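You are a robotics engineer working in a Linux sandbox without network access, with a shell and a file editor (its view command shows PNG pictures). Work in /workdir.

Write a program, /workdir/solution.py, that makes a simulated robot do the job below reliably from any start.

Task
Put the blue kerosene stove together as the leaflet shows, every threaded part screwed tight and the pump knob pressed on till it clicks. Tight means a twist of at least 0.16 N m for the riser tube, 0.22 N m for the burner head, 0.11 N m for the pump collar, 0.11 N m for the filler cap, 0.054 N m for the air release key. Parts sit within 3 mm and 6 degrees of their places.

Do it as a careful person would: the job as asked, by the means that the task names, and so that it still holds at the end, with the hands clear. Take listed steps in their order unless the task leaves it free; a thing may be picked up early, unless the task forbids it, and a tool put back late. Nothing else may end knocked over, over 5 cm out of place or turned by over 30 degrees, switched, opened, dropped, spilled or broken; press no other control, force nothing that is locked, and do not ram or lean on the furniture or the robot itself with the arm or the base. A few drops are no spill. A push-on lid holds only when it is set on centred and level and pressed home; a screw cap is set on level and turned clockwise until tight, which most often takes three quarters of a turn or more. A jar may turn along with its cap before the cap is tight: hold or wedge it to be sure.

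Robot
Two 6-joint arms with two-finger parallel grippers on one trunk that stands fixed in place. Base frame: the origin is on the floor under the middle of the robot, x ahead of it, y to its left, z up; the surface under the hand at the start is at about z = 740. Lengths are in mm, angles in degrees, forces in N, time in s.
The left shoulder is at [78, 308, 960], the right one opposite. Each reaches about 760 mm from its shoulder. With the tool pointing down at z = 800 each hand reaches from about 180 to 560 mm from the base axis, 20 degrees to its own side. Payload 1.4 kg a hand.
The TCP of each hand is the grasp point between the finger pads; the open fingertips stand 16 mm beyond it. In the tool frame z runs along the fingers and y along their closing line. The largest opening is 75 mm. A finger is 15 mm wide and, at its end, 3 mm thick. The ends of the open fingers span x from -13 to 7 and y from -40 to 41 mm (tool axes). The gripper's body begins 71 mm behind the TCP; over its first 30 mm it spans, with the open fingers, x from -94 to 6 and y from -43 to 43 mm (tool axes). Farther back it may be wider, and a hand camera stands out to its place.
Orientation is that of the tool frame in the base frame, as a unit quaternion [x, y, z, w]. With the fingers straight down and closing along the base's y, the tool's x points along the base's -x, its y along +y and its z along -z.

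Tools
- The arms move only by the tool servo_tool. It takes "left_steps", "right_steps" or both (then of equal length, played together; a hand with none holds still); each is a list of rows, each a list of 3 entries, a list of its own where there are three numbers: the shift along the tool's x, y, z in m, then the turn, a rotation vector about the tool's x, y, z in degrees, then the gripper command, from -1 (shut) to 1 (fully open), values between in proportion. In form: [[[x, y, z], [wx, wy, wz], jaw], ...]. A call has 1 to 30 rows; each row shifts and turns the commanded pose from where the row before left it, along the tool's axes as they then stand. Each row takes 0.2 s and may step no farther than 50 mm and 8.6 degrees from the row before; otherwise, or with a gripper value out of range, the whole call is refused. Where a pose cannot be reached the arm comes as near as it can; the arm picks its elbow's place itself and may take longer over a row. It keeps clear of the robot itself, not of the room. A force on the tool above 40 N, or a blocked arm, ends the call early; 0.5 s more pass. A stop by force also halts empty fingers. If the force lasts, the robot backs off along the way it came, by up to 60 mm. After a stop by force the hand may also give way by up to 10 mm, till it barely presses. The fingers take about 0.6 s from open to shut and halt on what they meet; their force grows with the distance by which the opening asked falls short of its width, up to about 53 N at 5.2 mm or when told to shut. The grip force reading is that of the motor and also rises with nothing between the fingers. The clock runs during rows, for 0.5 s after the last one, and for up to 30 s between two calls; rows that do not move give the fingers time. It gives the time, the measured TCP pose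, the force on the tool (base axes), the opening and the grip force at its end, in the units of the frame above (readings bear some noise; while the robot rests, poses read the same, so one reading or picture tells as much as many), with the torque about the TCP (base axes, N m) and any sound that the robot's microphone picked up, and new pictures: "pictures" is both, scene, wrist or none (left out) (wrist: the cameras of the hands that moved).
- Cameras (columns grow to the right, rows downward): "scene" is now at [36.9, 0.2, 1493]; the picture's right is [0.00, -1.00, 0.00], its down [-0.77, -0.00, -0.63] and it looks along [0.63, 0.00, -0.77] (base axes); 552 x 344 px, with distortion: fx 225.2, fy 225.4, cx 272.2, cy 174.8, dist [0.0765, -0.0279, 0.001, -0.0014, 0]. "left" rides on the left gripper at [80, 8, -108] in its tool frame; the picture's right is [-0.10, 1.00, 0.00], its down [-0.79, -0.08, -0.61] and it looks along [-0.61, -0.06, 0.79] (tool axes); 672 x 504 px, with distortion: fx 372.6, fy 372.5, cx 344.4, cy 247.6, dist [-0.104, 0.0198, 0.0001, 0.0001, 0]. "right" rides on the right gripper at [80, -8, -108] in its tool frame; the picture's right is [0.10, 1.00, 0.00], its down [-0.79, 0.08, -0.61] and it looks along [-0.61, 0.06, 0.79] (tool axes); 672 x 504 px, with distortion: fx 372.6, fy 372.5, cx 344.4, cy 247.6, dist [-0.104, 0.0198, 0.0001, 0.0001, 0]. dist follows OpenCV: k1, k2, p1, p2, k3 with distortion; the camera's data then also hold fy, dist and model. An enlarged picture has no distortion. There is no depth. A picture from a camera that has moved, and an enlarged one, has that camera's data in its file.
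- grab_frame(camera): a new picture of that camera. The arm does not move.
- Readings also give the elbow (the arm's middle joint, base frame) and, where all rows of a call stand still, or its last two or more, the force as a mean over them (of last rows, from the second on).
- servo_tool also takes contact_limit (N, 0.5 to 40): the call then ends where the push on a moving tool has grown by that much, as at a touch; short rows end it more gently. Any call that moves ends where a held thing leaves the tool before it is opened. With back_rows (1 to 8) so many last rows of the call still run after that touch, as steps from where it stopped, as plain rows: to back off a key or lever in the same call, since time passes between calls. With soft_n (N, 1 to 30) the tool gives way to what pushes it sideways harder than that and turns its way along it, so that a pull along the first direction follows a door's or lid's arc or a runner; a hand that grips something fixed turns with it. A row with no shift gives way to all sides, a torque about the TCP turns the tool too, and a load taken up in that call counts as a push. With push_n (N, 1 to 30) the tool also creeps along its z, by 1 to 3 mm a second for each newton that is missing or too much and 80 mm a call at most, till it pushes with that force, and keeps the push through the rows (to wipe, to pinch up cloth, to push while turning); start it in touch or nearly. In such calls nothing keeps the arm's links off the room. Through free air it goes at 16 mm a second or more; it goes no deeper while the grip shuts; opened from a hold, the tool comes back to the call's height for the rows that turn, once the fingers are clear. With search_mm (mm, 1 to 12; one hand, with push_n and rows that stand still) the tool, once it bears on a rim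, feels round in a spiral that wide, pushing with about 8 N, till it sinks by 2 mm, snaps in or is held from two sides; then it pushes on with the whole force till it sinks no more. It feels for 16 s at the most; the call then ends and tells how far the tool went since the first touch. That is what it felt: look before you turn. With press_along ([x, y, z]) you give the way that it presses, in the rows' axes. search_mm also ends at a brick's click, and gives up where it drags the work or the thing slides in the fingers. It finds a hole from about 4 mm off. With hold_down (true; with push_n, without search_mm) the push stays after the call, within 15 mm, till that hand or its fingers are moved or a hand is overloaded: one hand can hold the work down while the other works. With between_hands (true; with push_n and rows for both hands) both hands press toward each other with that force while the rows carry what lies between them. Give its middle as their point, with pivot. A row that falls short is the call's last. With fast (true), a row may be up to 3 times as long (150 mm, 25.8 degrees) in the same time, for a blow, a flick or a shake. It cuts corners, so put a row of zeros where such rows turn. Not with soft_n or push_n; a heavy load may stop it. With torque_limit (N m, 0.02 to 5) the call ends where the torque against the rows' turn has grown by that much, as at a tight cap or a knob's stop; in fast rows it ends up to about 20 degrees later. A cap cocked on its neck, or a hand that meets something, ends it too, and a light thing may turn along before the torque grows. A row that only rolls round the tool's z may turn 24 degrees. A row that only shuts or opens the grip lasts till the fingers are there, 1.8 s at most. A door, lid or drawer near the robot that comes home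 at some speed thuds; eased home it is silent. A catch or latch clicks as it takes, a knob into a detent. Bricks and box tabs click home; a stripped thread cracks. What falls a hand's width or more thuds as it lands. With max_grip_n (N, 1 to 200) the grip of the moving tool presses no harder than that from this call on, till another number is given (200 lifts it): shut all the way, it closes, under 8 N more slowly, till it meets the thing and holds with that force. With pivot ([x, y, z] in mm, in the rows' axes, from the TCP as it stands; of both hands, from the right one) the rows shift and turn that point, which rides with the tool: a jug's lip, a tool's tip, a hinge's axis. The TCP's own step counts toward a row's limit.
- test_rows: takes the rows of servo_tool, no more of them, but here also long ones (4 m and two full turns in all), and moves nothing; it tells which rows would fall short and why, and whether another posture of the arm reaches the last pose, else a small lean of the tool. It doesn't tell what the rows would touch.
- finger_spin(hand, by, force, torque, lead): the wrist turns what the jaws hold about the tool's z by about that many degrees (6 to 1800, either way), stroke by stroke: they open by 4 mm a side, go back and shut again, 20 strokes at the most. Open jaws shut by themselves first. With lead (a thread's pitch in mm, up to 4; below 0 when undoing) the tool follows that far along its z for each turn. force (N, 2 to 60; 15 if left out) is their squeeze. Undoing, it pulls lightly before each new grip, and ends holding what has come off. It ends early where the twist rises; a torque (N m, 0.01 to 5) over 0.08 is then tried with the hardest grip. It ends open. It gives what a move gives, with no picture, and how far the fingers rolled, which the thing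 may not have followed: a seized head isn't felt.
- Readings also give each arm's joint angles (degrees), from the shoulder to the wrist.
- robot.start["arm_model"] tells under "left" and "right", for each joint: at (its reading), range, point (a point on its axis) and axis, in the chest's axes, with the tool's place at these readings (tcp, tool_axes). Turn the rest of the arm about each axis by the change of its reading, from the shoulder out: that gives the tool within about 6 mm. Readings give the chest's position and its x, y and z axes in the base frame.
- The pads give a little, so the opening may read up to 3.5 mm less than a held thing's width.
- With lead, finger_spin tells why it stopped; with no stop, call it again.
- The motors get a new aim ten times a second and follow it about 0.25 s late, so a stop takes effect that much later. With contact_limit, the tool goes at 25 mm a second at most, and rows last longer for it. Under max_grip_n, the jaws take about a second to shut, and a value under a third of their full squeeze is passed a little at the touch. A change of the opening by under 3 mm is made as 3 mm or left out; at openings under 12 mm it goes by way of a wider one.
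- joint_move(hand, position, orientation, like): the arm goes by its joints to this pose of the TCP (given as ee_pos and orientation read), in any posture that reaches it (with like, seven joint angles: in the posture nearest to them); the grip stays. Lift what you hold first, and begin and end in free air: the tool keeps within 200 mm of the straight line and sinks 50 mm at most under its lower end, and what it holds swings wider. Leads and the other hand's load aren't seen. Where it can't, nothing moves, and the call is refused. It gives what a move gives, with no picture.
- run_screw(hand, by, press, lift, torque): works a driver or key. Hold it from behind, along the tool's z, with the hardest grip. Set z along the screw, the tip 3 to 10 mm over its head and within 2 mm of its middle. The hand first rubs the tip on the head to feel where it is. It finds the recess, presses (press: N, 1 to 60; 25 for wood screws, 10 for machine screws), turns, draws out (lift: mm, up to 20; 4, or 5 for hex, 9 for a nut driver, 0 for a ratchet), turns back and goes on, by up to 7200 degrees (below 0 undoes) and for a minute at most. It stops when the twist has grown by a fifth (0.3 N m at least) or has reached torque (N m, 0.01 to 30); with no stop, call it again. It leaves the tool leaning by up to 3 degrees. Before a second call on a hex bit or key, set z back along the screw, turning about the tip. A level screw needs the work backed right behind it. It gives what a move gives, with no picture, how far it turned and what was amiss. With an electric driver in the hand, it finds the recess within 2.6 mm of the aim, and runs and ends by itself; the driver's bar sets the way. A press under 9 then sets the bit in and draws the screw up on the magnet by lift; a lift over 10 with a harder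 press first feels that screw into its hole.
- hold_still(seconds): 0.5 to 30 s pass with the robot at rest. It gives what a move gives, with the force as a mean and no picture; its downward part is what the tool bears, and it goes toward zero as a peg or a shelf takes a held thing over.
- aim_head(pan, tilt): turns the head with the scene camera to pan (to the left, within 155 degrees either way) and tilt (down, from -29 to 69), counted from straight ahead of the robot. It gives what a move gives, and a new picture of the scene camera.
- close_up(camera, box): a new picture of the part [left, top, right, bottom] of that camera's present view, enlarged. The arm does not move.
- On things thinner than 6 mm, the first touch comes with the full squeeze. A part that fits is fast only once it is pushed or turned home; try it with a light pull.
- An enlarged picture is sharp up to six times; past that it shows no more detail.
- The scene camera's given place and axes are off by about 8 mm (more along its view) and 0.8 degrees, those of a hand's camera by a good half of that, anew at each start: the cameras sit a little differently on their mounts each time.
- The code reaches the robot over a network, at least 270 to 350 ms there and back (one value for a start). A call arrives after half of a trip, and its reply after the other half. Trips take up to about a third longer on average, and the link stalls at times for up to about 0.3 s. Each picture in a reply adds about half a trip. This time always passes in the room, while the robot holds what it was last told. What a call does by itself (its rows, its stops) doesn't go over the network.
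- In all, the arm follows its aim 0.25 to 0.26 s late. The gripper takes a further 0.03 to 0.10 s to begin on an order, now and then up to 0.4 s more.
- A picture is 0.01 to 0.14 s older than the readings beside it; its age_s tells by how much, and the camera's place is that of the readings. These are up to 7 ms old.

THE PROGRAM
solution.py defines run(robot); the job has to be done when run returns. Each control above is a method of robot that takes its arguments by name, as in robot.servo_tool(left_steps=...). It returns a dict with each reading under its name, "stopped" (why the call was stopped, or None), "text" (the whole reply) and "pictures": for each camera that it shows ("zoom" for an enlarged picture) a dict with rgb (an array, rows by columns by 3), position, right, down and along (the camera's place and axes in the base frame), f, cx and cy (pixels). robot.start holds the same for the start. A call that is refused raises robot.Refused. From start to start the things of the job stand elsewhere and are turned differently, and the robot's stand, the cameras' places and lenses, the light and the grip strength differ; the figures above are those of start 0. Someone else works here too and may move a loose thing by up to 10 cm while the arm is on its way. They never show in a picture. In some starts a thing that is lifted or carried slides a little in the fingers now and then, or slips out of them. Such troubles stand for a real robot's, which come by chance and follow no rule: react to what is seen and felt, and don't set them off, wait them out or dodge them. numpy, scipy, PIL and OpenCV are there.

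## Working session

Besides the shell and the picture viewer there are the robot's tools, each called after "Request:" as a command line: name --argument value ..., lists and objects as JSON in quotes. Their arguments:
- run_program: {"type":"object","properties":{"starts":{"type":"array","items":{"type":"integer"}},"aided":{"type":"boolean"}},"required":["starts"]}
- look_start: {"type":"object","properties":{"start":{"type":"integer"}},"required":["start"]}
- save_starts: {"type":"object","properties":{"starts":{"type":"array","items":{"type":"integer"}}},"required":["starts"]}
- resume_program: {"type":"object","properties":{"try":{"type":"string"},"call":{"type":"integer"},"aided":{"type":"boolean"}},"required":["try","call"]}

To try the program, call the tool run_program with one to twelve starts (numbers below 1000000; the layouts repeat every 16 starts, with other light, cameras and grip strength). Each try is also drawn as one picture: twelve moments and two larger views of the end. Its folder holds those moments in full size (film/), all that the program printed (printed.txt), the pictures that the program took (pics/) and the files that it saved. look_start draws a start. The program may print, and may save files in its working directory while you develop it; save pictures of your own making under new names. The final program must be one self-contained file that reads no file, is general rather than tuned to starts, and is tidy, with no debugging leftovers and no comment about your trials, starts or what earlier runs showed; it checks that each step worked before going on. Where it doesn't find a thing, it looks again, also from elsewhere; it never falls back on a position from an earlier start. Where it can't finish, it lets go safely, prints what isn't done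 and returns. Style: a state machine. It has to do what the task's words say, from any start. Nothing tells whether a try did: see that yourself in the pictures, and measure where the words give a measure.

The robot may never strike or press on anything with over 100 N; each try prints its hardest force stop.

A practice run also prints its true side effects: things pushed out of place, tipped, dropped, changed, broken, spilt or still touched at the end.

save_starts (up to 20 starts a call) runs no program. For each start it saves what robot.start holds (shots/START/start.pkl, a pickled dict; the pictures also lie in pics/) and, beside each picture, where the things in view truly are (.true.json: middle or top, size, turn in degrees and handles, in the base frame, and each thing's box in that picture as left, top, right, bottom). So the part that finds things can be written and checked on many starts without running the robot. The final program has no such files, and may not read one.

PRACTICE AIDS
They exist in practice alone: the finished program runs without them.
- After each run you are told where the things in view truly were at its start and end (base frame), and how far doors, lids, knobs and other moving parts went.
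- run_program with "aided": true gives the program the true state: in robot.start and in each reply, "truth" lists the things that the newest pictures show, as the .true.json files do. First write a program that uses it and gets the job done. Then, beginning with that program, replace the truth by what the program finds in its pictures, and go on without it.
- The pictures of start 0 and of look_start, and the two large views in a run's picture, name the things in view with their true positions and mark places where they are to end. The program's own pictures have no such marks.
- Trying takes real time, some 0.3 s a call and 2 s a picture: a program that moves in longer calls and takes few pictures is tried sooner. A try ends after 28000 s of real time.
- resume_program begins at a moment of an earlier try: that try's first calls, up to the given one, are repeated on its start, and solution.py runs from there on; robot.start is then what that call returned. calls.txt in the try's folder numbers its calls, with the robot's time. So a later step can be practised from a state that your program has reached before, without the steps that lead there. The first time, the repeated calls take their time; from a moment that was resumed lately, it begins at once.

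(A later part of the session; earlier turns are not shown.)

```bash
cd /workdir; cat src/k_fitting.py
```

```text
from j_skills import *


# ---------------------------------------------------------------------------
# Fitting a held part to the stove
# ---------------------------------------------------------------------------

SEARCH_PATTERN = [(0, 0), (0, 1.3), (0, -1.3), (0, 0), (-1.2, 2.4), (-1.2, -2.4), (1.2, 0)]
SIGHT_BIAS = 1.1
THREAD_PITCH, THREAD_LENGTH = 1.0, 3.5
SPARE_TURNS = 1100
# Twists at the wrist (N m): the most that a free part and the arm's friction take in long and in short strokes,
# and what proves a part tight at once.
STROKE_TWIST, STEP_TWIST, SURE_TWIST = 0.5, 0.4, 0.72
COLLAR_DEPTH, ROD_PLAY = 12.0, 9.0
ROLL_STIFFNESS = STIFFNESS[5] / 1000


class Fitting:
    """The work of one hand on one part at its seat; goal is where the part has to go, as last measured.

    A part is set down tipped and a little short of its mate, so that its low edge dips in; a shove then takes it
    to where that edge catches, and there it is stood upright.
    """

    def __init__(self, grasp, seat, engaged=None, turned=0.0):
        self.hand, self.part, self.width, self.seat = grasp.hand, grasp.thing, grasp.width, seat
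        self.bench, self.name = self.hand.bench, seat.kind.name
        self.grip = self.taken = self.part.local
        goals = seatings(self.hand, self.part, seat, self.grip, self.width)
        if not goals:
            raise Trouble(f'the seat of the {self.name} is out of reach')
        self.goal = goals[len(goals) // 2 if seat.threaded else 0]
        step = seat.kind.period or 15
        span = min(15 * (len(goals) - 1), 210) // step * step
        first = -15 * (len(goals) // 2 - (len(goals) - 1 - span // 15) // 2)
        if engaged is not None:
            first += wrap(yaw_of(engaged) - yaw_of(self.goal))
            self.goal = flat_pose(engaged[:3, 3], yaw_of(engaged))
        self.sweep, self.lag = (first, first + span), 0 * UP
        self.turned, self.reached = turned, 0.0
        self.secure = not seat.threaded and seat.kind is not KNOB
        self.push = 1.2 if seat.kind in LONG_KINDS else 2.5
        self.choose_tip()

    def choose_tip(self):
        """Settle which edge of the part is the low one, and by how much it is tipped."""
        hand, seat = self.hand, self.seat
        inward = heading(hand.base - self.goal[:3, 3])
        if seat.kind is LEG:
            inward -= wrap(inward - yaw_of(self.goal) - 45, 90)
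        posts, outline = self.bench.posts([self.part]), hand.outline(self.width)
        for self.tip, side in ((seat.tip, 0), (seat.tip, 180), (0.6 * seat.tip, 0), (0.6 * seat.tip, 180), (0, 0)):
            self.low = toward(inward + side)
            tools = [self.tool(seat.entry + height, tip=self.tip) for height in (-4, 0, HOVER)]
            if all(hand.reaches(tool, 1) for tool in tools) and hand.gap(tools[1], outline, posts) > 4:
                break
        self.way = self.low if seat.peg else -self.low
        DEV.say('tip', self.tip, side, self.low, hand.joints_for(tools[1]), self.sweep)  # dev

    def tool(self, height, turned=0.0, aside=0 * UP, tip=0.0):
        """The tool's pose with the part at a height above its seat."""
        frame = shifted(self.goal @ flat_pose(height * UP, -turned), aside)
        return nudged(frame, np.r_[0, 0, 0, tip * np.cross(UP, self.low)]) @ inverse(self.grip)

    @property
    def foot(self):
        return apply(self.hand.frame, self.grip[:3, 3])

    @property
    def offset(self):
        """Where the part's foot is, counted from its seat."""
        return self.foot - self.goal[:3, 3]

    @property
    def astray(self):
        return norm(self.offset[:2]) > 6.5

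    @property
    def over_seat(self):
        """Whether the part, let go where it is, may well come to rest on its mate."""
        return norm(self.offset[:2]) < 30 and (self.seat.kind is not PLUNGER or self.offset[2] < self.seat.entry - 4)

    @property
    def angle(self):
        """How far the hand has turned clockwise from the goal."""
        middle = sum(self.sweep) / 2
        return middle + wrap(yaw_of(self.goal) - yaw_of(self.hand.frame @ self.grip) - middle)

    @property
    def twist(self):
        return (self.hand.order - self.hand.joints)[5] * ROLL_STIFFNESS

    def note(self, word):  # dev
        DEV.say(word, self.offset, lean_of(self.hand.frame @ self.grip), self.hand.width, DEV.truth(self.name, self.seat.local[:2, 3]))  # dev

    def hover_pose(self, height, tip):
        """Pegs wait beside their holes, against whose darkness their ends would not show."""
        across = unit(np.cross(UP, self.tool(height)[:3, 0]))
        places = [self.tool(height + HOVER, aside=side * 20 * self.seat.peg * across, tip=tip) for side in (1, -1, 0)]
        outline, posts = self.hand.outline(self.width, self.part.kind, self.grip), self.bench.posts([self.part])
        return next((tool for tool in places if self.hand.reaches(tool) and self.hand.gap(tool, outline, posts) > 9),
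                    places[-1])

    def rising(self, height):
        """The tool's pose straight above where it is, with the part no lower than height."""
        return shifted(self.hand.frame, max(height - self.offset[2], 0) * UP)

    def measure(self):
        """Find the part and the tank in the same pictures."""
        hand, tank = self.hand, self.bench.tank
        check_hold(hand, self.width)
        wide, near = hand.look(), hand.look(self.part.place + 5 * UP, 1.8 if self.part.kind.reach > 45 else 2.2)
        if not hand.inspect([wide, near], self.taken):
            raise Trouble(f'the {self.name} does not show in the fingers')
        self.grip, yaw = self.part.local, yaw_of(self.goal) - yaw_of(tank.frame)
        seat = hand.locate_tank([wide, near]) @ flat_pose(self.seat.local[:3, 3], yaw)
        self.goal = shifted(seat, SIGHT_BIAS * unit((self.foot - apply(hand.frame @ inverse(wide.tool), wide.eye)) * (1, 1, 0)))
        self.note('measured')  # dev

    def lift_for(self, joints, height):
        """The shoulder's turn that lifts the part by height."""
        return math.degrees(height / -joint_twists(self.hand.base, joints, self.foot)[0][1, 2])

    def poise(self, height, aside, tip):
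        """Aim the part from above, so that the shoulder alone can set it down; returns the joints for that."""
        hand, target = self.hand, self.goal[:3, 3] + aside + height * UP
        joints, lifted = hand.joints_for(self.tool(height, 0, aside, tip)), self.rising(height + 10)
        above = joints - SHOULDER_ONLY * self.lift_for(joints, 10)
        hand.follow(hand.line(lifted, 6) + hand.line(hand.tool_for(above), 8, 3, lifted)[:-1] + [above])
        for tolerance in (0.12, 0.17, 0.22, 0.3):
            above = hand.fine_joints(self.grip[:3, 3], target)
            above[1] = above[1] - self.lift_for(above, 9) if self.offset[2] < height + 4.5 else hand.joints[1]
            hand.point_wrist(above)
            joints = hand.fine_joints(self.grip[:3, 3], target)
            DEV.say('  wrist', (joints - hand.joints)[3:5], self.offset[2] - height)  # dev
            if norm((joints - hand.joints) * WRIST_ONLY) < tolerance and self.offset[2] > height + 2:
                break
        return joints

    def shove(self, way_to_go):
        """Urge the part along its way, harder and harder; False if it slides on instead of catching."""
        hand, start, wag = self.hand, self.offset, 0.2 * self.push * np.cross(UP, self.way)
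        rest = hand.order - hand.way * hand.friction * WRIST_ONLY
        for force in self.push * vec(0.4, 0.8, 1.25, 1.75):
            hand.urge(rest, [force * self.way + side * wag for side in (1, -1, 1, -1, 0)], self.grip[:3, 3])
            moved = self.offset - start
            DEV.say('  shove', force, moved @ self.way, moved @ np.cross(UP, self.way), moved[2], DEV.truth(self.name, self.seat.local[:2, 3]))  # dev
            if moved @ self.way > way_to_go + 8:
                return False
            if moved[2] < -2.5:
                break
        return True

    def settle(self):
        """Take the shove off, and wag the part under a firm downward push so that it centres itself."""
        hand, foot, wag = self.hand, self.grip[:3, 3], 0.4 * self.push * np.cross(UP, self.way)
        rest = hand.joints + hand.sag + hand.friction * SHOULDER_ONLY + hand.load_for(hand.joints, -1.6 * self.push * UP, foot)
        hand.urge(rest, [share * wag for share in (0, 1, -1, 0.6, -0.6, 0.3, 0)], foot)
        hand.way = 1.0 * SHOULDER_ONLY
        self.note(' settled')  # dev

    def work_down(self, upright, twists, bias=0 * UP):
        """Take the part through poses about an upright one, bearing down on it all the while, and let it sink."""
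        frames = [nudged(upright, twist) for twist in twists] + [shifted(upright, -depth * UP) for depth in (0, 2, 4)]
        path = [self.hand.joints_for(frame @ inverse(self.grip), self.hand.play) for frame in frames]
        self.hand.bear(path, bias - 1.4 * self.push * UP, self.grip[:3, 3])

    def stand_upright(self, foot):
        upright = flat_pose(foot, yaw_of(self.goal))
        twist = twist_between(upright, self.hand.frame @ self.grip)
        shares = np.linspace(1, 0, int(max(norm(twist[:3]) / 2.5, norm(twist[3:]) / 1.7)) + 2)[1:-1]
        self.work_down(upright, [share * twist for share in shares], 0.15 * self.push * self.way)
        self.note(' upright')  # dev

    def wobble(self):
        leans = [np.r_[0, 0, 0, 2.2 * toward(angle)] for angle in range(0, 450, 45)]
        self.work_down(flat_pose(self.foot, yaw_of(self.goal)), leans)
        self.note(' wobbled')  # dev

    def try_entry(self, height, aside, tip):
        """One try at getting the part into its mate; True if it has gone in.

        Above the entry the mate is the plunger's rod, which goes along with a shove and has to be brought back.
        """
        seat, on_rod = self.seat, height > self.seat.entry
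        self.hand.land(self.poise(height, aside - seat.run_up * bool(tip) * self.way, tip), self.push, self.grip[:3, 3])
        self.note(' landed')  # dev
        landed = self.offset[2]
        if landed > height - (5.5 if tip else 2.5):
            if not tip or not self.shove(seat.run_up + ROD_PLAY * on_rod):
                return False
            self.settle()
        if seat.threaded and not on_rod:
            deepest, inside = height - 8.5, max(landed - 2.2, height - 3.3)
        else:
            deepest, inside = -10, height - 0.55 * min(height, 10)
        self.stand_upright(self.foot - on_rod * self.offset * (1, 1, 0))
        if self.offset[2] > inside and not self.astray:
            self.wobble()
        entered = deepest < self.offset[2] < inside and not self.astray
        DEV.hook('verdict', self, entered)  # dev
        return entered and (seat.kind is not KNOB or self.press_home())

    def enter(self, height, tip):
        """Find the way in at the height where the part meets its mate."""
        for count, (along, across) in enumerate(SEARCH_PATTERN):
            if count == 3:
                self.hand.go(self.rising(height + 12), step=6)
                self.hand.go(self.hover_pose(height + 12 * (height > self.seat.entry), tip), step=10)
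                self.measure()
            check_hold(self.hand, self.width)
            DEV.say('try', count)  # dev
            if self.try_entry(height, along * self.way + across * np.cross(UP, self.way), tip):
                self.goal = shifted(self.goal, self.offset * (1, 1, 0))
                return
        self.hand.go(self.rising(self.seat.clear + HOVER), step=8)
        raise Trouble(f'the {self.name} does not go in')

    def sink(self, end, force):
        """Lower the part along its mate; stops where it no longer follows."""
        start = self.offset[2]
        for height in np.linspace(start, end, int(max(start - end, 0) / 14) + 2)[1:]:
            self.hand.press(self.hand.line(self.tool(height), 3.5, 2), force)
            self.note(f' lower {height:.0f} {force}')  # dev
            if self.offset[2] > height + 3:
                self.wobble()
            if self.offset[2] > height + 6:
                break

    def slide_down(self, end, enough, force):
        self.sink(end, force)
        if self.offset[2] > enough or self.astray:
            self.hand.go(self.rising(self.seat.clear + HOVER), step=8)
            raise Trouble(f'the {self.name} does not slide down')

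    def insert(self):
        """Bring the part from the air into its mate: to its seat, or to the start of its thread."""
        seat = self.seat
        self.hand.travel(self.hover_pose(seat.clear, self.tip))
        self.measure()
        DEV.hook('trials', self)  # dev
        if seat.kind is COLLAR:
            self.enter(seat.clear - COLLAR_DEPTH, self.tip)
            self.slide_down(seat.entry + 12, seat.entry + 18, 0)
            self.measure()
        self.enter(seat.entry, self.tip)
        if not seat.threaded and seat.kind is not KNOB:
            self.slide_down(0, seat.drop, 1.5)

    def press_home(self):
        """Press down, harder and harder, till the part snaps in."""
        hand = self.hand
        joints, rest, hand.sounds = hand.joints, hand.order, ''
        for force in range(6, 43, 6):
            going = hand.send(hand.rows([rest + hand.load_for(joints, (less - force) * UP) for less in (4.5, 3, 1.5, 0)]))
            self.note(f' press {force:.0f} {hand.reply[hand.side + "_wrist_force"]}')  # dev
            self.secure = 'snap' in hand.sounds or 'click' in hand.sounds
            if self.secure or not going or norm(self.offset[:2]) > 7 + 0.2 * force:
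                break
        hand.send(hand.rows(np.linspace(hand.order, hand.joints + hand.sag, 6)[1:]))
        self.note(' eased')  # dev
        return self.secure

    def arc(self, height, start, end, lag=0 * UP):
        """Joints for a turn about the part, slowing down at its end so that the arm does not swing past."""
        steps = np.r_[0, np.ones(int(abs(end - start) / 21)), 0.6, 0.3, 0.1]
        angles = start + (end - start) * np.cumsum(steps) / steps.sum()
        return [self.hand.joints_for(self.tool(height, angle) @ pose(-lag)) for angle in angles]

    def regrip_rows(self, height):
        """Rows that open the hand, take it back as far as its sweep and the part's flats allow, and shut it."""
        hand, step = self.hand, self.part.kind.period or 1
        self.reached -= max((self.reached - self.sweep[0] + 1) // step, 0) * step
        back = hand.orders(self.arc(height, self.angle, self.reached, self.lag)[1:])
        rows = hand.rows([hand.joints + hand.sag]) + hand.rows([hand.order], min(2 * self.part.kind.radius + 16, OPEN))
        return rows + hand.rows(back + back[-1:], fast=True) + hand.rows([hand.order], 0)

    def check_grip(self):
        if self.hand.width < max(self.width - 4.5, 2):
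            raise Trouble(f'the fingers have lost the {self.name}')

    def stroke(self, height, most):
        """Turn the part on with a light grip, a new one if the sweep is used up; True if it went freely."""
        hand, again = self.hand, self.reached > self.sweep[1] - 20
        rows = self.regrip_rows(height) if again else []
        start, self.reached = self.reached, min(self.sweep[1], self.reached + most)
        forth = self.arc(height, start, self.reached)
        orders = [order + hand.load_for(order, -UP) for order in hand.orders(forth[1:], forth[0])]
        going = hand.send(rows + hand.rows(orders, fast=True), fast=True, max_grip_n=self.seat.squeeze)
        self.reached = self.reached if going else self.angle
        self.turned += max(self.reached - start, 10)
        self.note(f' stroke {self.turned:.0f} h {height:.1f} tw {self.twist:.2f} lag {self.lag.round(1)}')  # dev
        self.check_grip()
        free = going and self.twist < STROKE_TWIST and hand.width < self.width + 1.2
        if free and again:
            miss = twist_between(np.eye(4), inverse(self.tool(height, self.reached)) @ hand.frame)[:3]
            self.lag = np.clip(self.lag + 0.6 * miss * (1, 0, 1), -5, 5)
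        return free

    def stands_twist(self, height):
        """Turn the part on in short steps with the hardest grip; True once it stands far more twist than it needs."""
        hand, resisted = self.hand, 0
        hand.send(self.regrip_rows(height), fast=True, max_grip_n=200)
        self.check_grip()
        for count in range(30):
            start, late = self.angle, self.turned - self.seat.turns
            goal = self.tool(height, start + (7 if late < 80 else 14))
            going = hand.send(hand.rows(hand.orders([hand.joints_for(goal)]) * 2))
            self.reached, self.turned = self.angle, self.turned + max(self.angle - start, 3)
            self.note(f' twist {self.twist:.2f} at {self.turned:.0f}')  # dev
            resisted = resisted + 1 if self.twist > STEP_TWIST else 0
            if not going or self.twist > SURE_TWIST or resisted >= (2 if late > 25 else 4):
                return True
            if not resisted and (self.reached > self.sweep[1] - 14 or count and late < -40):
                break
        return False

    def screw(self):
        """Turn the part down its thread, in long strokes till it is nearly home and then in short ones.

        The key's wing forces the fingers apart once it is tight; they must not slide past its corners.
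        """
        def sunk():
            return min(self.turned / 360 * THREAD_PITCH, THREAD_LENGTH)
        top, free = self.offset[2] + sunk(), not self.turned
        self.hand_over()
        while not self.secure:
            left = self.seat.turns - 10 - self.turned
            if left < -SPARE_TURNS:
                raise Trouble(f'the {self.name} does not get tight')
            if self.seat.kind is KEY:
                self.stroke(top - sunk(), 62)
                self.secure = self.hand.width > self.width + 1.2
            elif free and left > 15:
                free = self.stroke(top - sunk(), left)
            else:
                self.secure, free = self.stands_twist(top - sunk()), True

    def hand_over(self):
        """From now on the part counts as a piece of the stove."""
        if self.part.carrier is self.hand:
            yaw = yaw_of(self.hand.frame @ self.grip) - yaw_of(self.bench.tank.frame)
            self.part.local, self.part.carrier = flat_pose(self.seat.local[:3, 3], yaw), self.bench.tank

    def release(self):
        hand, part = self.hand, self.part
        self.hand_over()
        if self.seat.threaded:
            part.local = flat_pose(part.local[:3, 3], yaw_of(hand.frame @ self.grip) - yaw_of(self.bench.tank.frame))
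        room = 9 if part.kind is INNER_CAP else 14
        hand.let_go(max(self.width, 2 * part.kind.radius * self.seat.threaded) + room)
        withdraw(hand, 45)
        hand.send(hand.rows([hand.order] * 2, OPEN), max_grip_n=200)


def seen_on_stove(hand, part):
    """The part's pose in the tank's frame as the hand's camera shows it, or None."""
    bench, kind = hand.bench, part.kind
    wide, near = hand.look(), hand.look(part.middle, 1.5 if kind.reach > 45 else 2.2)
    tank = bench.sight_tank([wide, near])
    if not tank:
        return None
    drift = tank.frame @ inverse(bench.tank.frame)
    others = wide.gripper + [(shapes, drift @ frame) for shapes, frame in bench.bodies([part])]
    fits = []
    yaws = {RISER: (20, -20), KEY: (30, -30, 60, -60, 90)}.get(kind, ())
    lean = 0.7 if kind is LEG else 2
    for height, yaw in [(0, 0)] + [(0, yaw) for yaw in yaws] + [(8, 0)]:
        guess = tank.frame @ part.local @ flat_pose(height * UP, yaw)
        fits.append(fit_body([wide, near], kind.shapes, guess, [1, 1, 3, lean, lean, 12], 6, TABLE, others))
        DEV.say('SITS', kind.name, twist_between(part.local, inverse(tank.frame) @ fits[-1].frame), fits[-1].support, fits[-1].count, DEV.truth(kind.name, part.local[:2, 3]))  # dev
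        if fits[-1].support > 0.75:
            break
    fit = max(fits, key=lambda fit: fit.support + 0.1 * (fit is fits[0]))
    return inverse(tank.frame) @ fit.frame if fit.support > 0.55 else None
```

```bash
cd /workdir; ls -la --time-style=full-iso runs/023_start405 | head -20; cat xp4.py; cat ins.sh
```

```text
total 4748
drwxr-xr-x   5 agent agent    4096 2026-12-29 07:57:23.115773102 +0000 .
drwxr-xr-x 107 agent agent    4096 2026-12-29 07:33:29.003720687 +0000 ..
-rw-r--r--   1 agent agent   15050 1970-01-01 00:00:00.000000000 +0000 calls.txt
-rw-r--r--   1 agent agent   42248 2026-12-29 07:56:39.207771497 +0000 dev.txt
drwxr-xr-x   2 agent agent    4096 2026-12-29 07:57:22.627773084 +0000 film
-rw-r--r--   1 agent agent 1544426 1970-01-01 00:00:00.000000000 +0000 film.png
-rw-r--r--   1 agent agent 3070550 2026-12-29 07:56:39.203012429 +0000 log.pkl
drwxr-xr-x   2 agent agent    4096 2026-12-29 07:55:52.107769776 +0000 p
drwxr-xr-x   2 agent agent    4096 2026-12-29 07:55:52.096582406 +0000 pics
-rw-r--r--   1 agent agent     329 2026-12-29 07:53:31.058631233 +0000 printed.txt
-rw-r--r--   1 agent agent  145440 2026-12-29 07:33:28.098871405 +0000 solution.py
import traceback, devlog, os
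PLAN={402:'B',407:'B',409:'B',413:'B', 403:'FP',405:'FP',412:'FP', 400:'Ll',410:'lL', 415:'T',431:'T',406:'T', 4:'BFP',15:'T',0:'Ll'}
SUB=dict(B=SEATS[:5],L=SEATS[5:9],F=SEATS[9:11],P=SEATS[11:],l=SEATS[11:12],T=[])
done=set()
def trials(f):
    if id(f.seat) in done or 'l' in PLAN[DEV.start]: return
    done.add(id(f.seat)); k=f.seat.kind; sg=1 if DEV.start%4<2 else -1; t=f.seat.tip; base=f.tip
    L={RISER:[(tp,a,b) for a,b in ((0,0),(0,1.8),(0,-1.8),(-2*sg,0)) for tp in (10,6,14)],
       CUP:[(10,0,0),(6,0,0),(14,0,1.8*sg),(10,0,-1.8*sg)], HEAD:[(10,0,0),(6,0,0),(14,0,0),(6,0,1.8*sg),(10,0,-1.8*sg),(14,0,1.8*sg)],
       INNER_CAP:[(6,0,2*sg),(10,0,-2*sg)],OUTER_CAP:[(4,0,2*sg),(7,0,-2*sg)],
       FILLER_CAP:[(5,0,1.8*sg),(8,0,-1.8*sg),(5,-2*sg,0)],KEY:[(7,0,0),(11,0,0),(7,0,1.5*sg),(11,0,-1.5*sg),(7,-2*sg,0)],
       PLUNGER:[(8,0,2*sg),(8,0,-2*sg)],COLLAR:[(6,0,1.5*sg),(6,0,0),(9,0,-1.5*sg)],KNOB:[(10,0,0),(6,0,0),(10,0,1.5*sg),(6,0,-1.5*sg)]}.get(k,[])
    h=f.seat.clear-COLLAR_DEPTH if k is COLLAR else f.seat.entry; f.press_home=lambda:True
    try:
        for n,(tp,a,b) in enumerate(L):
            if n and n%3==0:
                f.hand.go(f.rising(f.seat.clear+12),step=6); f.hand.go(f.hover_pose(f.seat.clear,base),step=10); f.measure()
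            tp=tp*base/t if t else 0
            if not f.hand.reaches(f.tool(h,tip=tp),0): continue
            DEV.say('TRIAL',k.name,tp,a,b); f.try_entry(h,a*f.way+b*np.cross(UP,f.way),tp)
    finally: del f.press_home
    if L: f.hand.go(f.rising(f.seat.clear+12),step=6); f.hand.go(f.hover_pose(f.seat.clear,base),step=10); f.measure(); DEV.say('REAL')
def verdict(f,v): DEV.say(' VERDICT',f.name,bool(v),DEV.truth(f.name,f.seat.local[:2,3]),f.seat.local[:3,3])
DROPS={400:[(LEG,0,0),(LEG,0,0),(LEG,25,14),None,(LEG,60,90),None,None,None,(PLUNGER,0,0),(PLUNGER,0,0)],410:[(PLUNGER,0,0),(PLUNGER,30,70),None,(LEG,0,0),(LEG,8,5),None,(LEG,0,0),None,(LEG,40,40)],0:[(LEG,0,0),(LEG,60,90)]}
def taken(grasp):
    L=DROPS.get(DEV.start); hand=grasp.hand
    if not L or grasp.thing.kind not in LONG_KINDS or grasp.carrier is not hand.bench.rack: return
    d=L.pop(0)
    if d and d[0] is grasp.thing.kind:
        DEV.say('DROP',d[0].name,d[1:])
        if d[1]: hand.go(shifted(hand.frame,d[1]*UP+d[2]*unit((hand.bench.tank.place-hand.frame[:3,3])*(1,1,0))),step=12)
        hand.send(hand.rows([hand.order]*4,grasp.width+8)); hand.send(hand.rows([hand.order]*2,0)); hand.look(); DEV.say('DROPPED',DEV.truth(d[0].name))
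        raise Trouble('dropped')
def steps(job,state,until):
    for _ in range(40):
        if state is None or state==until: return
        DEV.say('STATE',state.__name__)
        try: state=state()
        except (Trouble,job.robot.Refused) as t:
            DEV.say('SETBACK',repr(t)[:150]); job.setbacks+=1; state=job.recover if job.setbacks<6 else None
def topple(job,part,flip):
    hand=nearest_first(job.hands,part.place)[0]
    g=next(iter(grasps(hand,part,(-36,))+grasps(hand,part,(-20,))+grasps(hand,part,(0,))),None)
    if not g: return
    if not job.pick(g): return topple(job,part,flip)
    for spot in free_spots(hand,part)[:90:3]:
        if norm((spot-hand.base)[:2])<340 or abs(spot[1])>470 or spot[0]<330: continue
        for pitch in ((64,58) if flip else (g.pitch+70,45)):
            tool=pose(spot+35*UP,tool_axes(heading(spot-hand.base),pitch,0))
            tool=next((t for t in (tool,shifted(tool,15*UP),shifted(tool,30*UP)) if hand.reaches(t,1) and hand.gap(t,hand.outline(75),hand.bench.posts([part]))>8),None)
            if tool is not None:
                hand.travel(tool); DEV.say('TOPPLE',part.kind.name,round(lean_of(part.frame)),part.place); part.lose(); hand.let_go(75); withdraw(hand); return
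    set_aside(g)
def turn_over(job):
    steps(job,job.survey,job.lay_out if DEV.start%16==15 else job.clear_way); job.hauls=1
    order=[RISER,OUTER_CAP,COLLAR,HEAD,KEY,KNOB,INNER_CAP,CUP,FILLER_CAP]; n=DEV.start%3*3; order=order[n:]+order[:n]
    todo=[(k,None) for k in ((OUTER_CAP,KNOB) if DEV.start%16==15 else ())]+[(k,(i+DEV.start)%2 or k is CUP) for i,k in enumerate(order)]+[(k,(i+DEV.start+1)%2) for i,k in enumerate(order)]
    for k,flip in todo:
        part=next(p for p in job.bench.parts if p.kind.upright is k); job.moves.clear(); state=dict(flip=flip)
        def right():
            if not part.known: return job.search
            if job.moves[part]<5 and (part.kind.angle or not is_handy(nearest_first(job.hands,part.place)[0],part)):
                if job.relay(part,nearest_first(job.hands,part.place)[0]) or job.draw_in(part): return job.resume
            if state['flip'] is not None and not part.kind.angle:
                f,state['flip']=state['flip'],None; topple(job,part,f); job.moves.clear(); return job.resume
            DEV.say('RESULT',k.name,part.kind.angle,DEV.truth(k.name))
        DEV.say('=====',k.name,flip); job.begin(right); steps(job,right,None)
        for p in job.bench.missing: job.bench.parts.remove(p) if p is part else None
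def run(robot):
    global MOST_SETBACKS
    devlog.Log.limit=1300 if 'mock' not in os.getcwd() else 2400; robot=DEV.begin(robot); job=Job(robot)
    DEV.hooks.update(trials=trials,verdict=verdict,taken=taken)
    MOST_SETBACKS=6; groups=[SUB[g] for g in PLAN[DEV.start]]
    job.seats=[s for g in groups for s in g]
    for _ in range(4):
        try:
            try: job.run() if job.seats else turn_over(job)
            except Exception: DEV.say(traceback.format_exc())
            job.finish()
        except devlog.Cut: DEV.say('CUT'); break
        except Exception: DEV.say(traceback.format_exc())
        if not job.seats or job.stage not in (job.fetch,job.check): break
        bad=[job.seat] if job.seat.kind is LEG else next(g for g in groups if job.seat in g); DEV.say('SKIP',job.seat.kind.name)
        for p in job.bench.load_of(None):
            if p.fallen or not p.known or p.kind.angle: job.bench.parts.remove(p)
        job.seats=[s for s in job.seats if s not in bad and (s.kind is not RING or job.seat.kind is not LEG)]; job.setbacks=0; job.stage=job.fetch
#!/bin/bash
# ins.sh start t0 t1 [regex]
awk -v a=$2 -v b=$3 '{t=$1+0; if(t>=a&&t<=b) print}' /workdir/runs/${RUN:-022}_start$1/dev.txt | grep "${4:-landed\|shove\|lower\|stirred\|measured\|SETBACK\|in hand\|shut\|REPLY\|tip \|SITS}" | sed 's/ c[0-9]* / /; s/  */ /g; s/\.0 / /g; s/ \.00/ 0/g; s/-\.00/0/g' | cut -c1-${W:-130}
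```

```bash
cd /workdir; grep -E "TRIAL|REAL|VERDICT|RESULT|SETBACK" runs/023_start405/dev.txt | cut -c1-200 | head -120
```

```text
294s c133 p33 TRIAL filler cap 5.0 0 1.8
319s c146 p33  VERDICT filler cap False (T [163.8 -31.6] 109.0 133.0 -134.0 0) [164.3 -30.2 106.0]
319s c146 p33 TRIAL filler cap 8.0 0 -1.8
343s c158 p33  VERDICT filler cap False (T [163.8 -31.6] 109.0 133.0 -134.0 0) [164.3 -30.2 106.0]
343s c158 p33 TRIAL filler cap 5.0 -2 0
368s c171 p33  VERDICT filler cap False (T [163.8 -31.6] 109.0 133.0 -135.0 0) [164.3 -30.2 106.0]
371s c175 p35 REAL
395s c187 p35  VERDICT filler cap False (T [163.8 -31.6] 109.0 133.0 -135.0 0) [164.3 -30.2 106.0]
416s c198 p35  VERDICT filler cap False (T [163.8 -31.6] 109.0 133.0 -135.0 0) [164.3 -30.2 106.0]
444s c212 p35  VERDICT filler cap False (T [163.8 -31.6] 109.0 133.0 -136.0 0) [164.3 -30.2 106.0]
471s c228 p37  VERDICT filler cap False (T [163.8 -31.6] 109.0 133.0 -136.0 0) [164.3 -30.2 106.0]
495s c240 p37  VERDICT filler cap False (T [164.0 -30.6] 109.0 133.0 -136.0 0) [164.3 -30.2 106.0]
519s c252 p37  VERDICT filler cap False (T [164.0 -30.6] 109.0 133.0 -135.0 0) [164.3 -30.2 106.0]
542s c264 p37  VERDICT filler cap False (T [165.0 -30.8] 109.0 133.0 -136.0 0) [164.3 -30.2 106.0]
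544s c265 p37 SETBACK Trouble('the filler cap does not go in')
572s c281 p39  VERDICT filler cap False (T [165.0 -30.8] 109.0 133.0 -136.0 0) [164.3 -30.2 106.0]
595s c293 p39  VERDICT filler cap False (T [164.8 -31.8] 109.0 133.0 -136.0 0) [164.3 -30.2 106.0]
619s c305 p39  VERDICT filler cap False (T [164.8 -31.8] 109.0 133.0 -136.0 0) [164.3 -30.2 106.0]
644s c320 p41  VERDICT filler cap False (T [164.8 -31.8] 109.0 133.0 -136.0 0) [164.3 -30.2 106.0]
666s c331 p41  VERDICT filler cap False (T [164.8 -31.8] 109.0 133.0 -137.0 0) [164.3 -30.2 106.0]
690s c343 p41  VERDICT filler cap False (T [163.8 -31.6] 109.0 133.0 -137.0 0) [164.3 -30.2 106.0]
711s c354 p41  VERDICT filler cap False (T [164.8 -31.8] 109.0 133.0 -137.0 0) [164.3 -30.2 106.0]
714s c355 p41 SETBACK Trouble('the filler cap does not go in')
775s c389 p46  VERDICT filler cap False (T [164.8 -31.8] 109.0 133.0 -140.0 0) [164.3 -30.2 106.0]
794s c399 p46  VERDICT filler cap False (T [164.8 -31.8] 109.0 133.0 -140.0 0) [164.3 -30.2 106.0]
824s c414 p46  VERDICT filler cap False (T [169.3 -34.8] 117.0 141.0 -140.0 0) [164.3 -30.2 106.0]
855s c432 p48  VERDICT filler cap False (T [163.8 -31.6] 109.0 133.0 -140.0 0) [164.3 -30.2 106.0]
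881s c446 p48  VERDICT filler cap False (T [164.8 -31.8] 109.0 133.0 -140.0 0) [164.3 -30.2 106.0]
902s c457 p48  VERDICT filler cap False (T [164.0 -30.6] 109.0 133.0 -139.0 0) [164.3 -30.2 106.0]
924s c468 p48  VERDICT filler cap False (T [164.0 -30.6] 109.0 133.0 -139.0 0) [164.3 -30.2 106.0]
926s c469 p48 SETBACK Trouble('the filler cap does not go in')
957s c487 p50  VERDICT filler cap False (T [164.0 -30.6] 109.0 133.0 -139.0 0) [164.3 -30.2 106.0]
982s c500 p50  VERDICT filler cap False (T [164.0 -30.6] 109.0 133.0 -140.0 0) [164.3 -30.2 106.0]
1006s c513 p50  VERDICT filler cap False (T [165.0 -30.8] 109.0 133.0 -140.0 0) [164.3 -30.2 106.0]
1036s c529 p52  VERDICT filler cap True (T [166.1 -25.9] 117.0 141.0 -140.0 0) [164.3 -30.2 106.0]
1052s c533 p52 SETBACK Trouble('the fingers have lost the filler cap')
1105s c556 p57 SETBACK Trouble('the fingers have lost the filler cap')
1121s c568 p63 SETBACK Trouble('the filler cap is not on the stove')
1146s c580 p66 TRIAL pump plunger 8.0 0 2
1173s c592 p66  VERDICT pump plunger False (T [170.6 29.4] 122.0 222.0 -105.0 0) [164.3 30.2 60.0]
1173s c592 p66 TRIAL pump plunger 8.0 0 -2
1199s c604 p66  VERDICT pump plunger True (T [165.5 29.4] 107.0 207.0 -105.0 2) [164.3 30.2 60.0]
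1203s c608 p68 REAL
1229s c620 p68  VERDICT pump plunger True (T [165.3 28.4] 108.0 208.0 -106.0 2) [164.3 30.2 60.0]
1264s c638 p71 TRIAL pump collar 6.0 0 1.5
1289s c651 p71  VERDICT pump collar True (T [166.3 28.2] 134.0 150.0 10.0 1) [164.3 30.2 111.0]
1289s c651 p71 TRIAL pump collar 6.0 0 0
```

```bash
cd /workdir; export RUN=023; W=150 ./ins.sh 405 285 470 'landed\|shove\|settled\|upright\|wobbled\|measured\|VERDICT\|TRIAL\|tip '
```

```text
291s p31 tip 5 0 [-.88 -.47 0] [28.8 19.3 105.4 50 -.46 -.71] (-105 105)
294s p33 measured [-1.4 -.57 27.6] 3.4 31.7 (T [165.4 -33.9] 134 161 -134 4)
294s p33 TRIAL filler cap 5 0 1.8
307s p33 landed [-6.2 -1.5 8.9] 4.5 31.7 (T [165.3 -39.0] 114 143 -134 6)
309s p33 shove 1 .42 .26 .01 (T [165.3 -39.0] 114 143 -134 6)
311s p33 shove 2 7 .06 -.67 (T [164.6 -32.7] 113 142 -134 7)
312s p33 shove 3.1 7.8 -.27 -1.9 (T [164.8 -31.8] 112 141 -134 7)
314s p33 shove 4.4 8.3 -.23 -1.9 (T [164.8 -31.8] 112 141 -134 7)
317s p33 settled [.00 1.3 3.3] 5.4 31.7 (T [164.8 -31.8] 108 137 -134 7)
319s p33 upright [.33 .59 1.3] .64 31.7 (T [163.8 -31.6] 109 133 -134 0)
319s p33 VERDICT filler cap False (T [163.8 -31.6] 109 133 -134 0) [164.3 -30.2 106.0]
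319s p33 TRIAL filler cap 8 0 -1.8
331s p33 landed [-5.1 -3.5 9.3] 7.3 31.7 (T [168.4 -38.7] 114 143 -134 7)
333s p33 shove 1 6.3 -.23 .06 (T [166.6 -33.2] 113 144 -134 8)
334s p33 shove 2 6.6 -.33 .10 (T [166.6 -33.2] 113 144 -134 8)
336s p33 shove 3.1 7.4 -.25 .04 (T [166.6 -33.2] 113 143 -134 8)
338s p33 shove 4.4 8.5 -.74 .13 (T [164.8 -31.8] 113 143 -134 8)
341s p33 settled [.67 -.64 5.3] 8.2 31.7 (T [165.6 -32.9] 110 139 -134 8)
343s p33 upright [.35 -.24 1.6] .56 31.7 (T [163.8 -31.6] 109 133 -134 0)
343s p33 VERDICT filler cap False (T [163.8 -31.6] 109 133 -134 0) [164.3 -30.2 106.0]
343s p33 TRIAL filler cap 5 -2 0
356s p33 landed [-7.2 -3.7 9.3] 4.3 31.7 (T [167.3 -39.4] 115 142 -135 4)
358s p33 shove 1 .43 .13 -.07 (T [167.3 -39.4] 115 142 -135 4)
360s p33 shove 2 1.2 .33 -.04 (T [167.3 -39.4] 115 142 -135 4)
362s p33 shove 3.1 3.3 -.19 -.16 (T [166.7 -37.3] 115 142 -135 4)
363s p33 shove 4.4 9.9 -.32 -.54 (T [164.8 -31.8] 114 142 -135 5)
366s p33 settled [-.21 .04 5.0] 5.6 31.7 (T [164.6 -32.7] 110 138 -135 5)
368s p33 upright [-.37 .69 1.4] .85 31.7 (T [163.8 -31.6] 109 133 -135 0)
368s p33 VERDICT filler cap False (T [163.8 -31.6] 109 133 -135 0) [164.3 -30.2 106.0]
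371s p35 measured [-1.2 -.28 28.6] 3 31.7 (T [165.4 -33.9] 135 161 -135 3)
383s p35 landed [-6.1 -2.4 8.7] 4.6 31.7 (T [165.3 -39.0] 114 142 -135 5)
385s p35 shove 1 .52 -.13 .02 (T [165.3 -39.0] 114 142 -135 5)
386s p35 shove 2 7.7 0 -.15 (T [163.6 -32.5] 114 142 -135 7)
388s p35 shove 3.1 8.3 -.11 -.65 (T [164.6 -32.7] 113 142 -135 7)
390s p35 shove 4.4 8.6 -.20 -.79 (T [164.6 -32.7] 113 142 -135 7)
393s p35 settled [.35 .86 3.0] 5.5 31.7 (T [164.6 -32.7] 108 137 -135 6)
395s p35 upright [.39 .70 .95] .46 31.7 (T [163.8 -31.6] 109 133 -135 0)
395s p35 VERDICT filler cap False (T [163.8 -31.6] 109 133 -135 0) [164.3 -30.2 106.0]
404s p35 landed [-5.8 -1.6 10.6] 4.6 31.7 (T [165.3 -39.0] 117 144 -135 4)
406s p35 shove 1 6.2 .11 -1.7 (T [163.4 -33.5] 114 142 -135 5)
408s p35 shove 2 6.5 -.02 -1.7 (T [163.4 -33.5] 114 142 -135 5)
410s p35 shove 3.1 7.7 .28 -1.7 (T [163.6 -32.5] 114 142 -135 5)
412s p35 shove 4.4 8.1 .14 -1.7 (T [163.6 -32.5] 114 142 -135 6)
414s p35 settled [-.23 1.4 2.7] 5.1 31.7 (T [164.6 -32.7] 108 136 -135 5)
416s p35 upright [.22 1.1 .96] .70 31.7 (T [163.8 -31.6] 109 133 -135 0)
416s p35 VERDICT filler cap False (T [163.8 -31.6] 109 133 -135 0) [164.3 -30.2 106.0]
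432s p35 landed [-6.5 -3.1 8.8] 4.2 31.7 (T [167.3 -39.4] 115 142 -135 4)
433s p35 shove 1 .44 -.14 0 (T [167.3 -39.4] 115 142 -135 4)
435s p35 shove 2 1.1 -.40 .09 (T [167.3 -39.4] 115 142 -135 4)
437s p35 shove 3.1 9.1 -.53 -2.3 (T [164.8 -31.8] 112 140 -135 5)
439s p35 shove 4.4 9.5 -.51 -2.4 (T [164.8 -31.8] 112 139 -135 5)
441s p35 settled [1.1 .09 1.7] 5.2 31.7 (T [163.8 -31.6] 109 133 -135 0)
444s p35 upright [1.00 -.21 .97] .30 31.7 (T [163.8 -31.6] 109 133 -136 0)
444s p35 VERDICT filler cap False (T [163.8 -31.6] 109 133 -136 0) [164.3 -30.2 106.0]
447s p37 measured [1.3 .89 29.5] 4.6 31.7 (T [164.8 -31.8] 135 163 -136 5)
459s p37 landed [-6 -3 9.3] 4.3 31.7 (T [167.3 -39.4] 115 142 -136 4)
461s p37 shove 1 .40 -.17 -.14 (T [167.3 -39.4] 115 142 -136 4)
463s p37 shove 2 1.3 .07 -.08 (T [167.3 -39.4] 115 142 -136 5)
465s p37 shove 3.1 9.1 -.27 -.65 (T [164.8 -31.8] 114 142 -136 6)
467s p37 shove 4.4 9.5 -.34 -.80 (T [164.8 -31.8] 114 142 -136 6)
469s p37 settled [.95 .86 2.9] 5.3 31.5 (T [164.6 -32.7] 108 136 -136 5)
```

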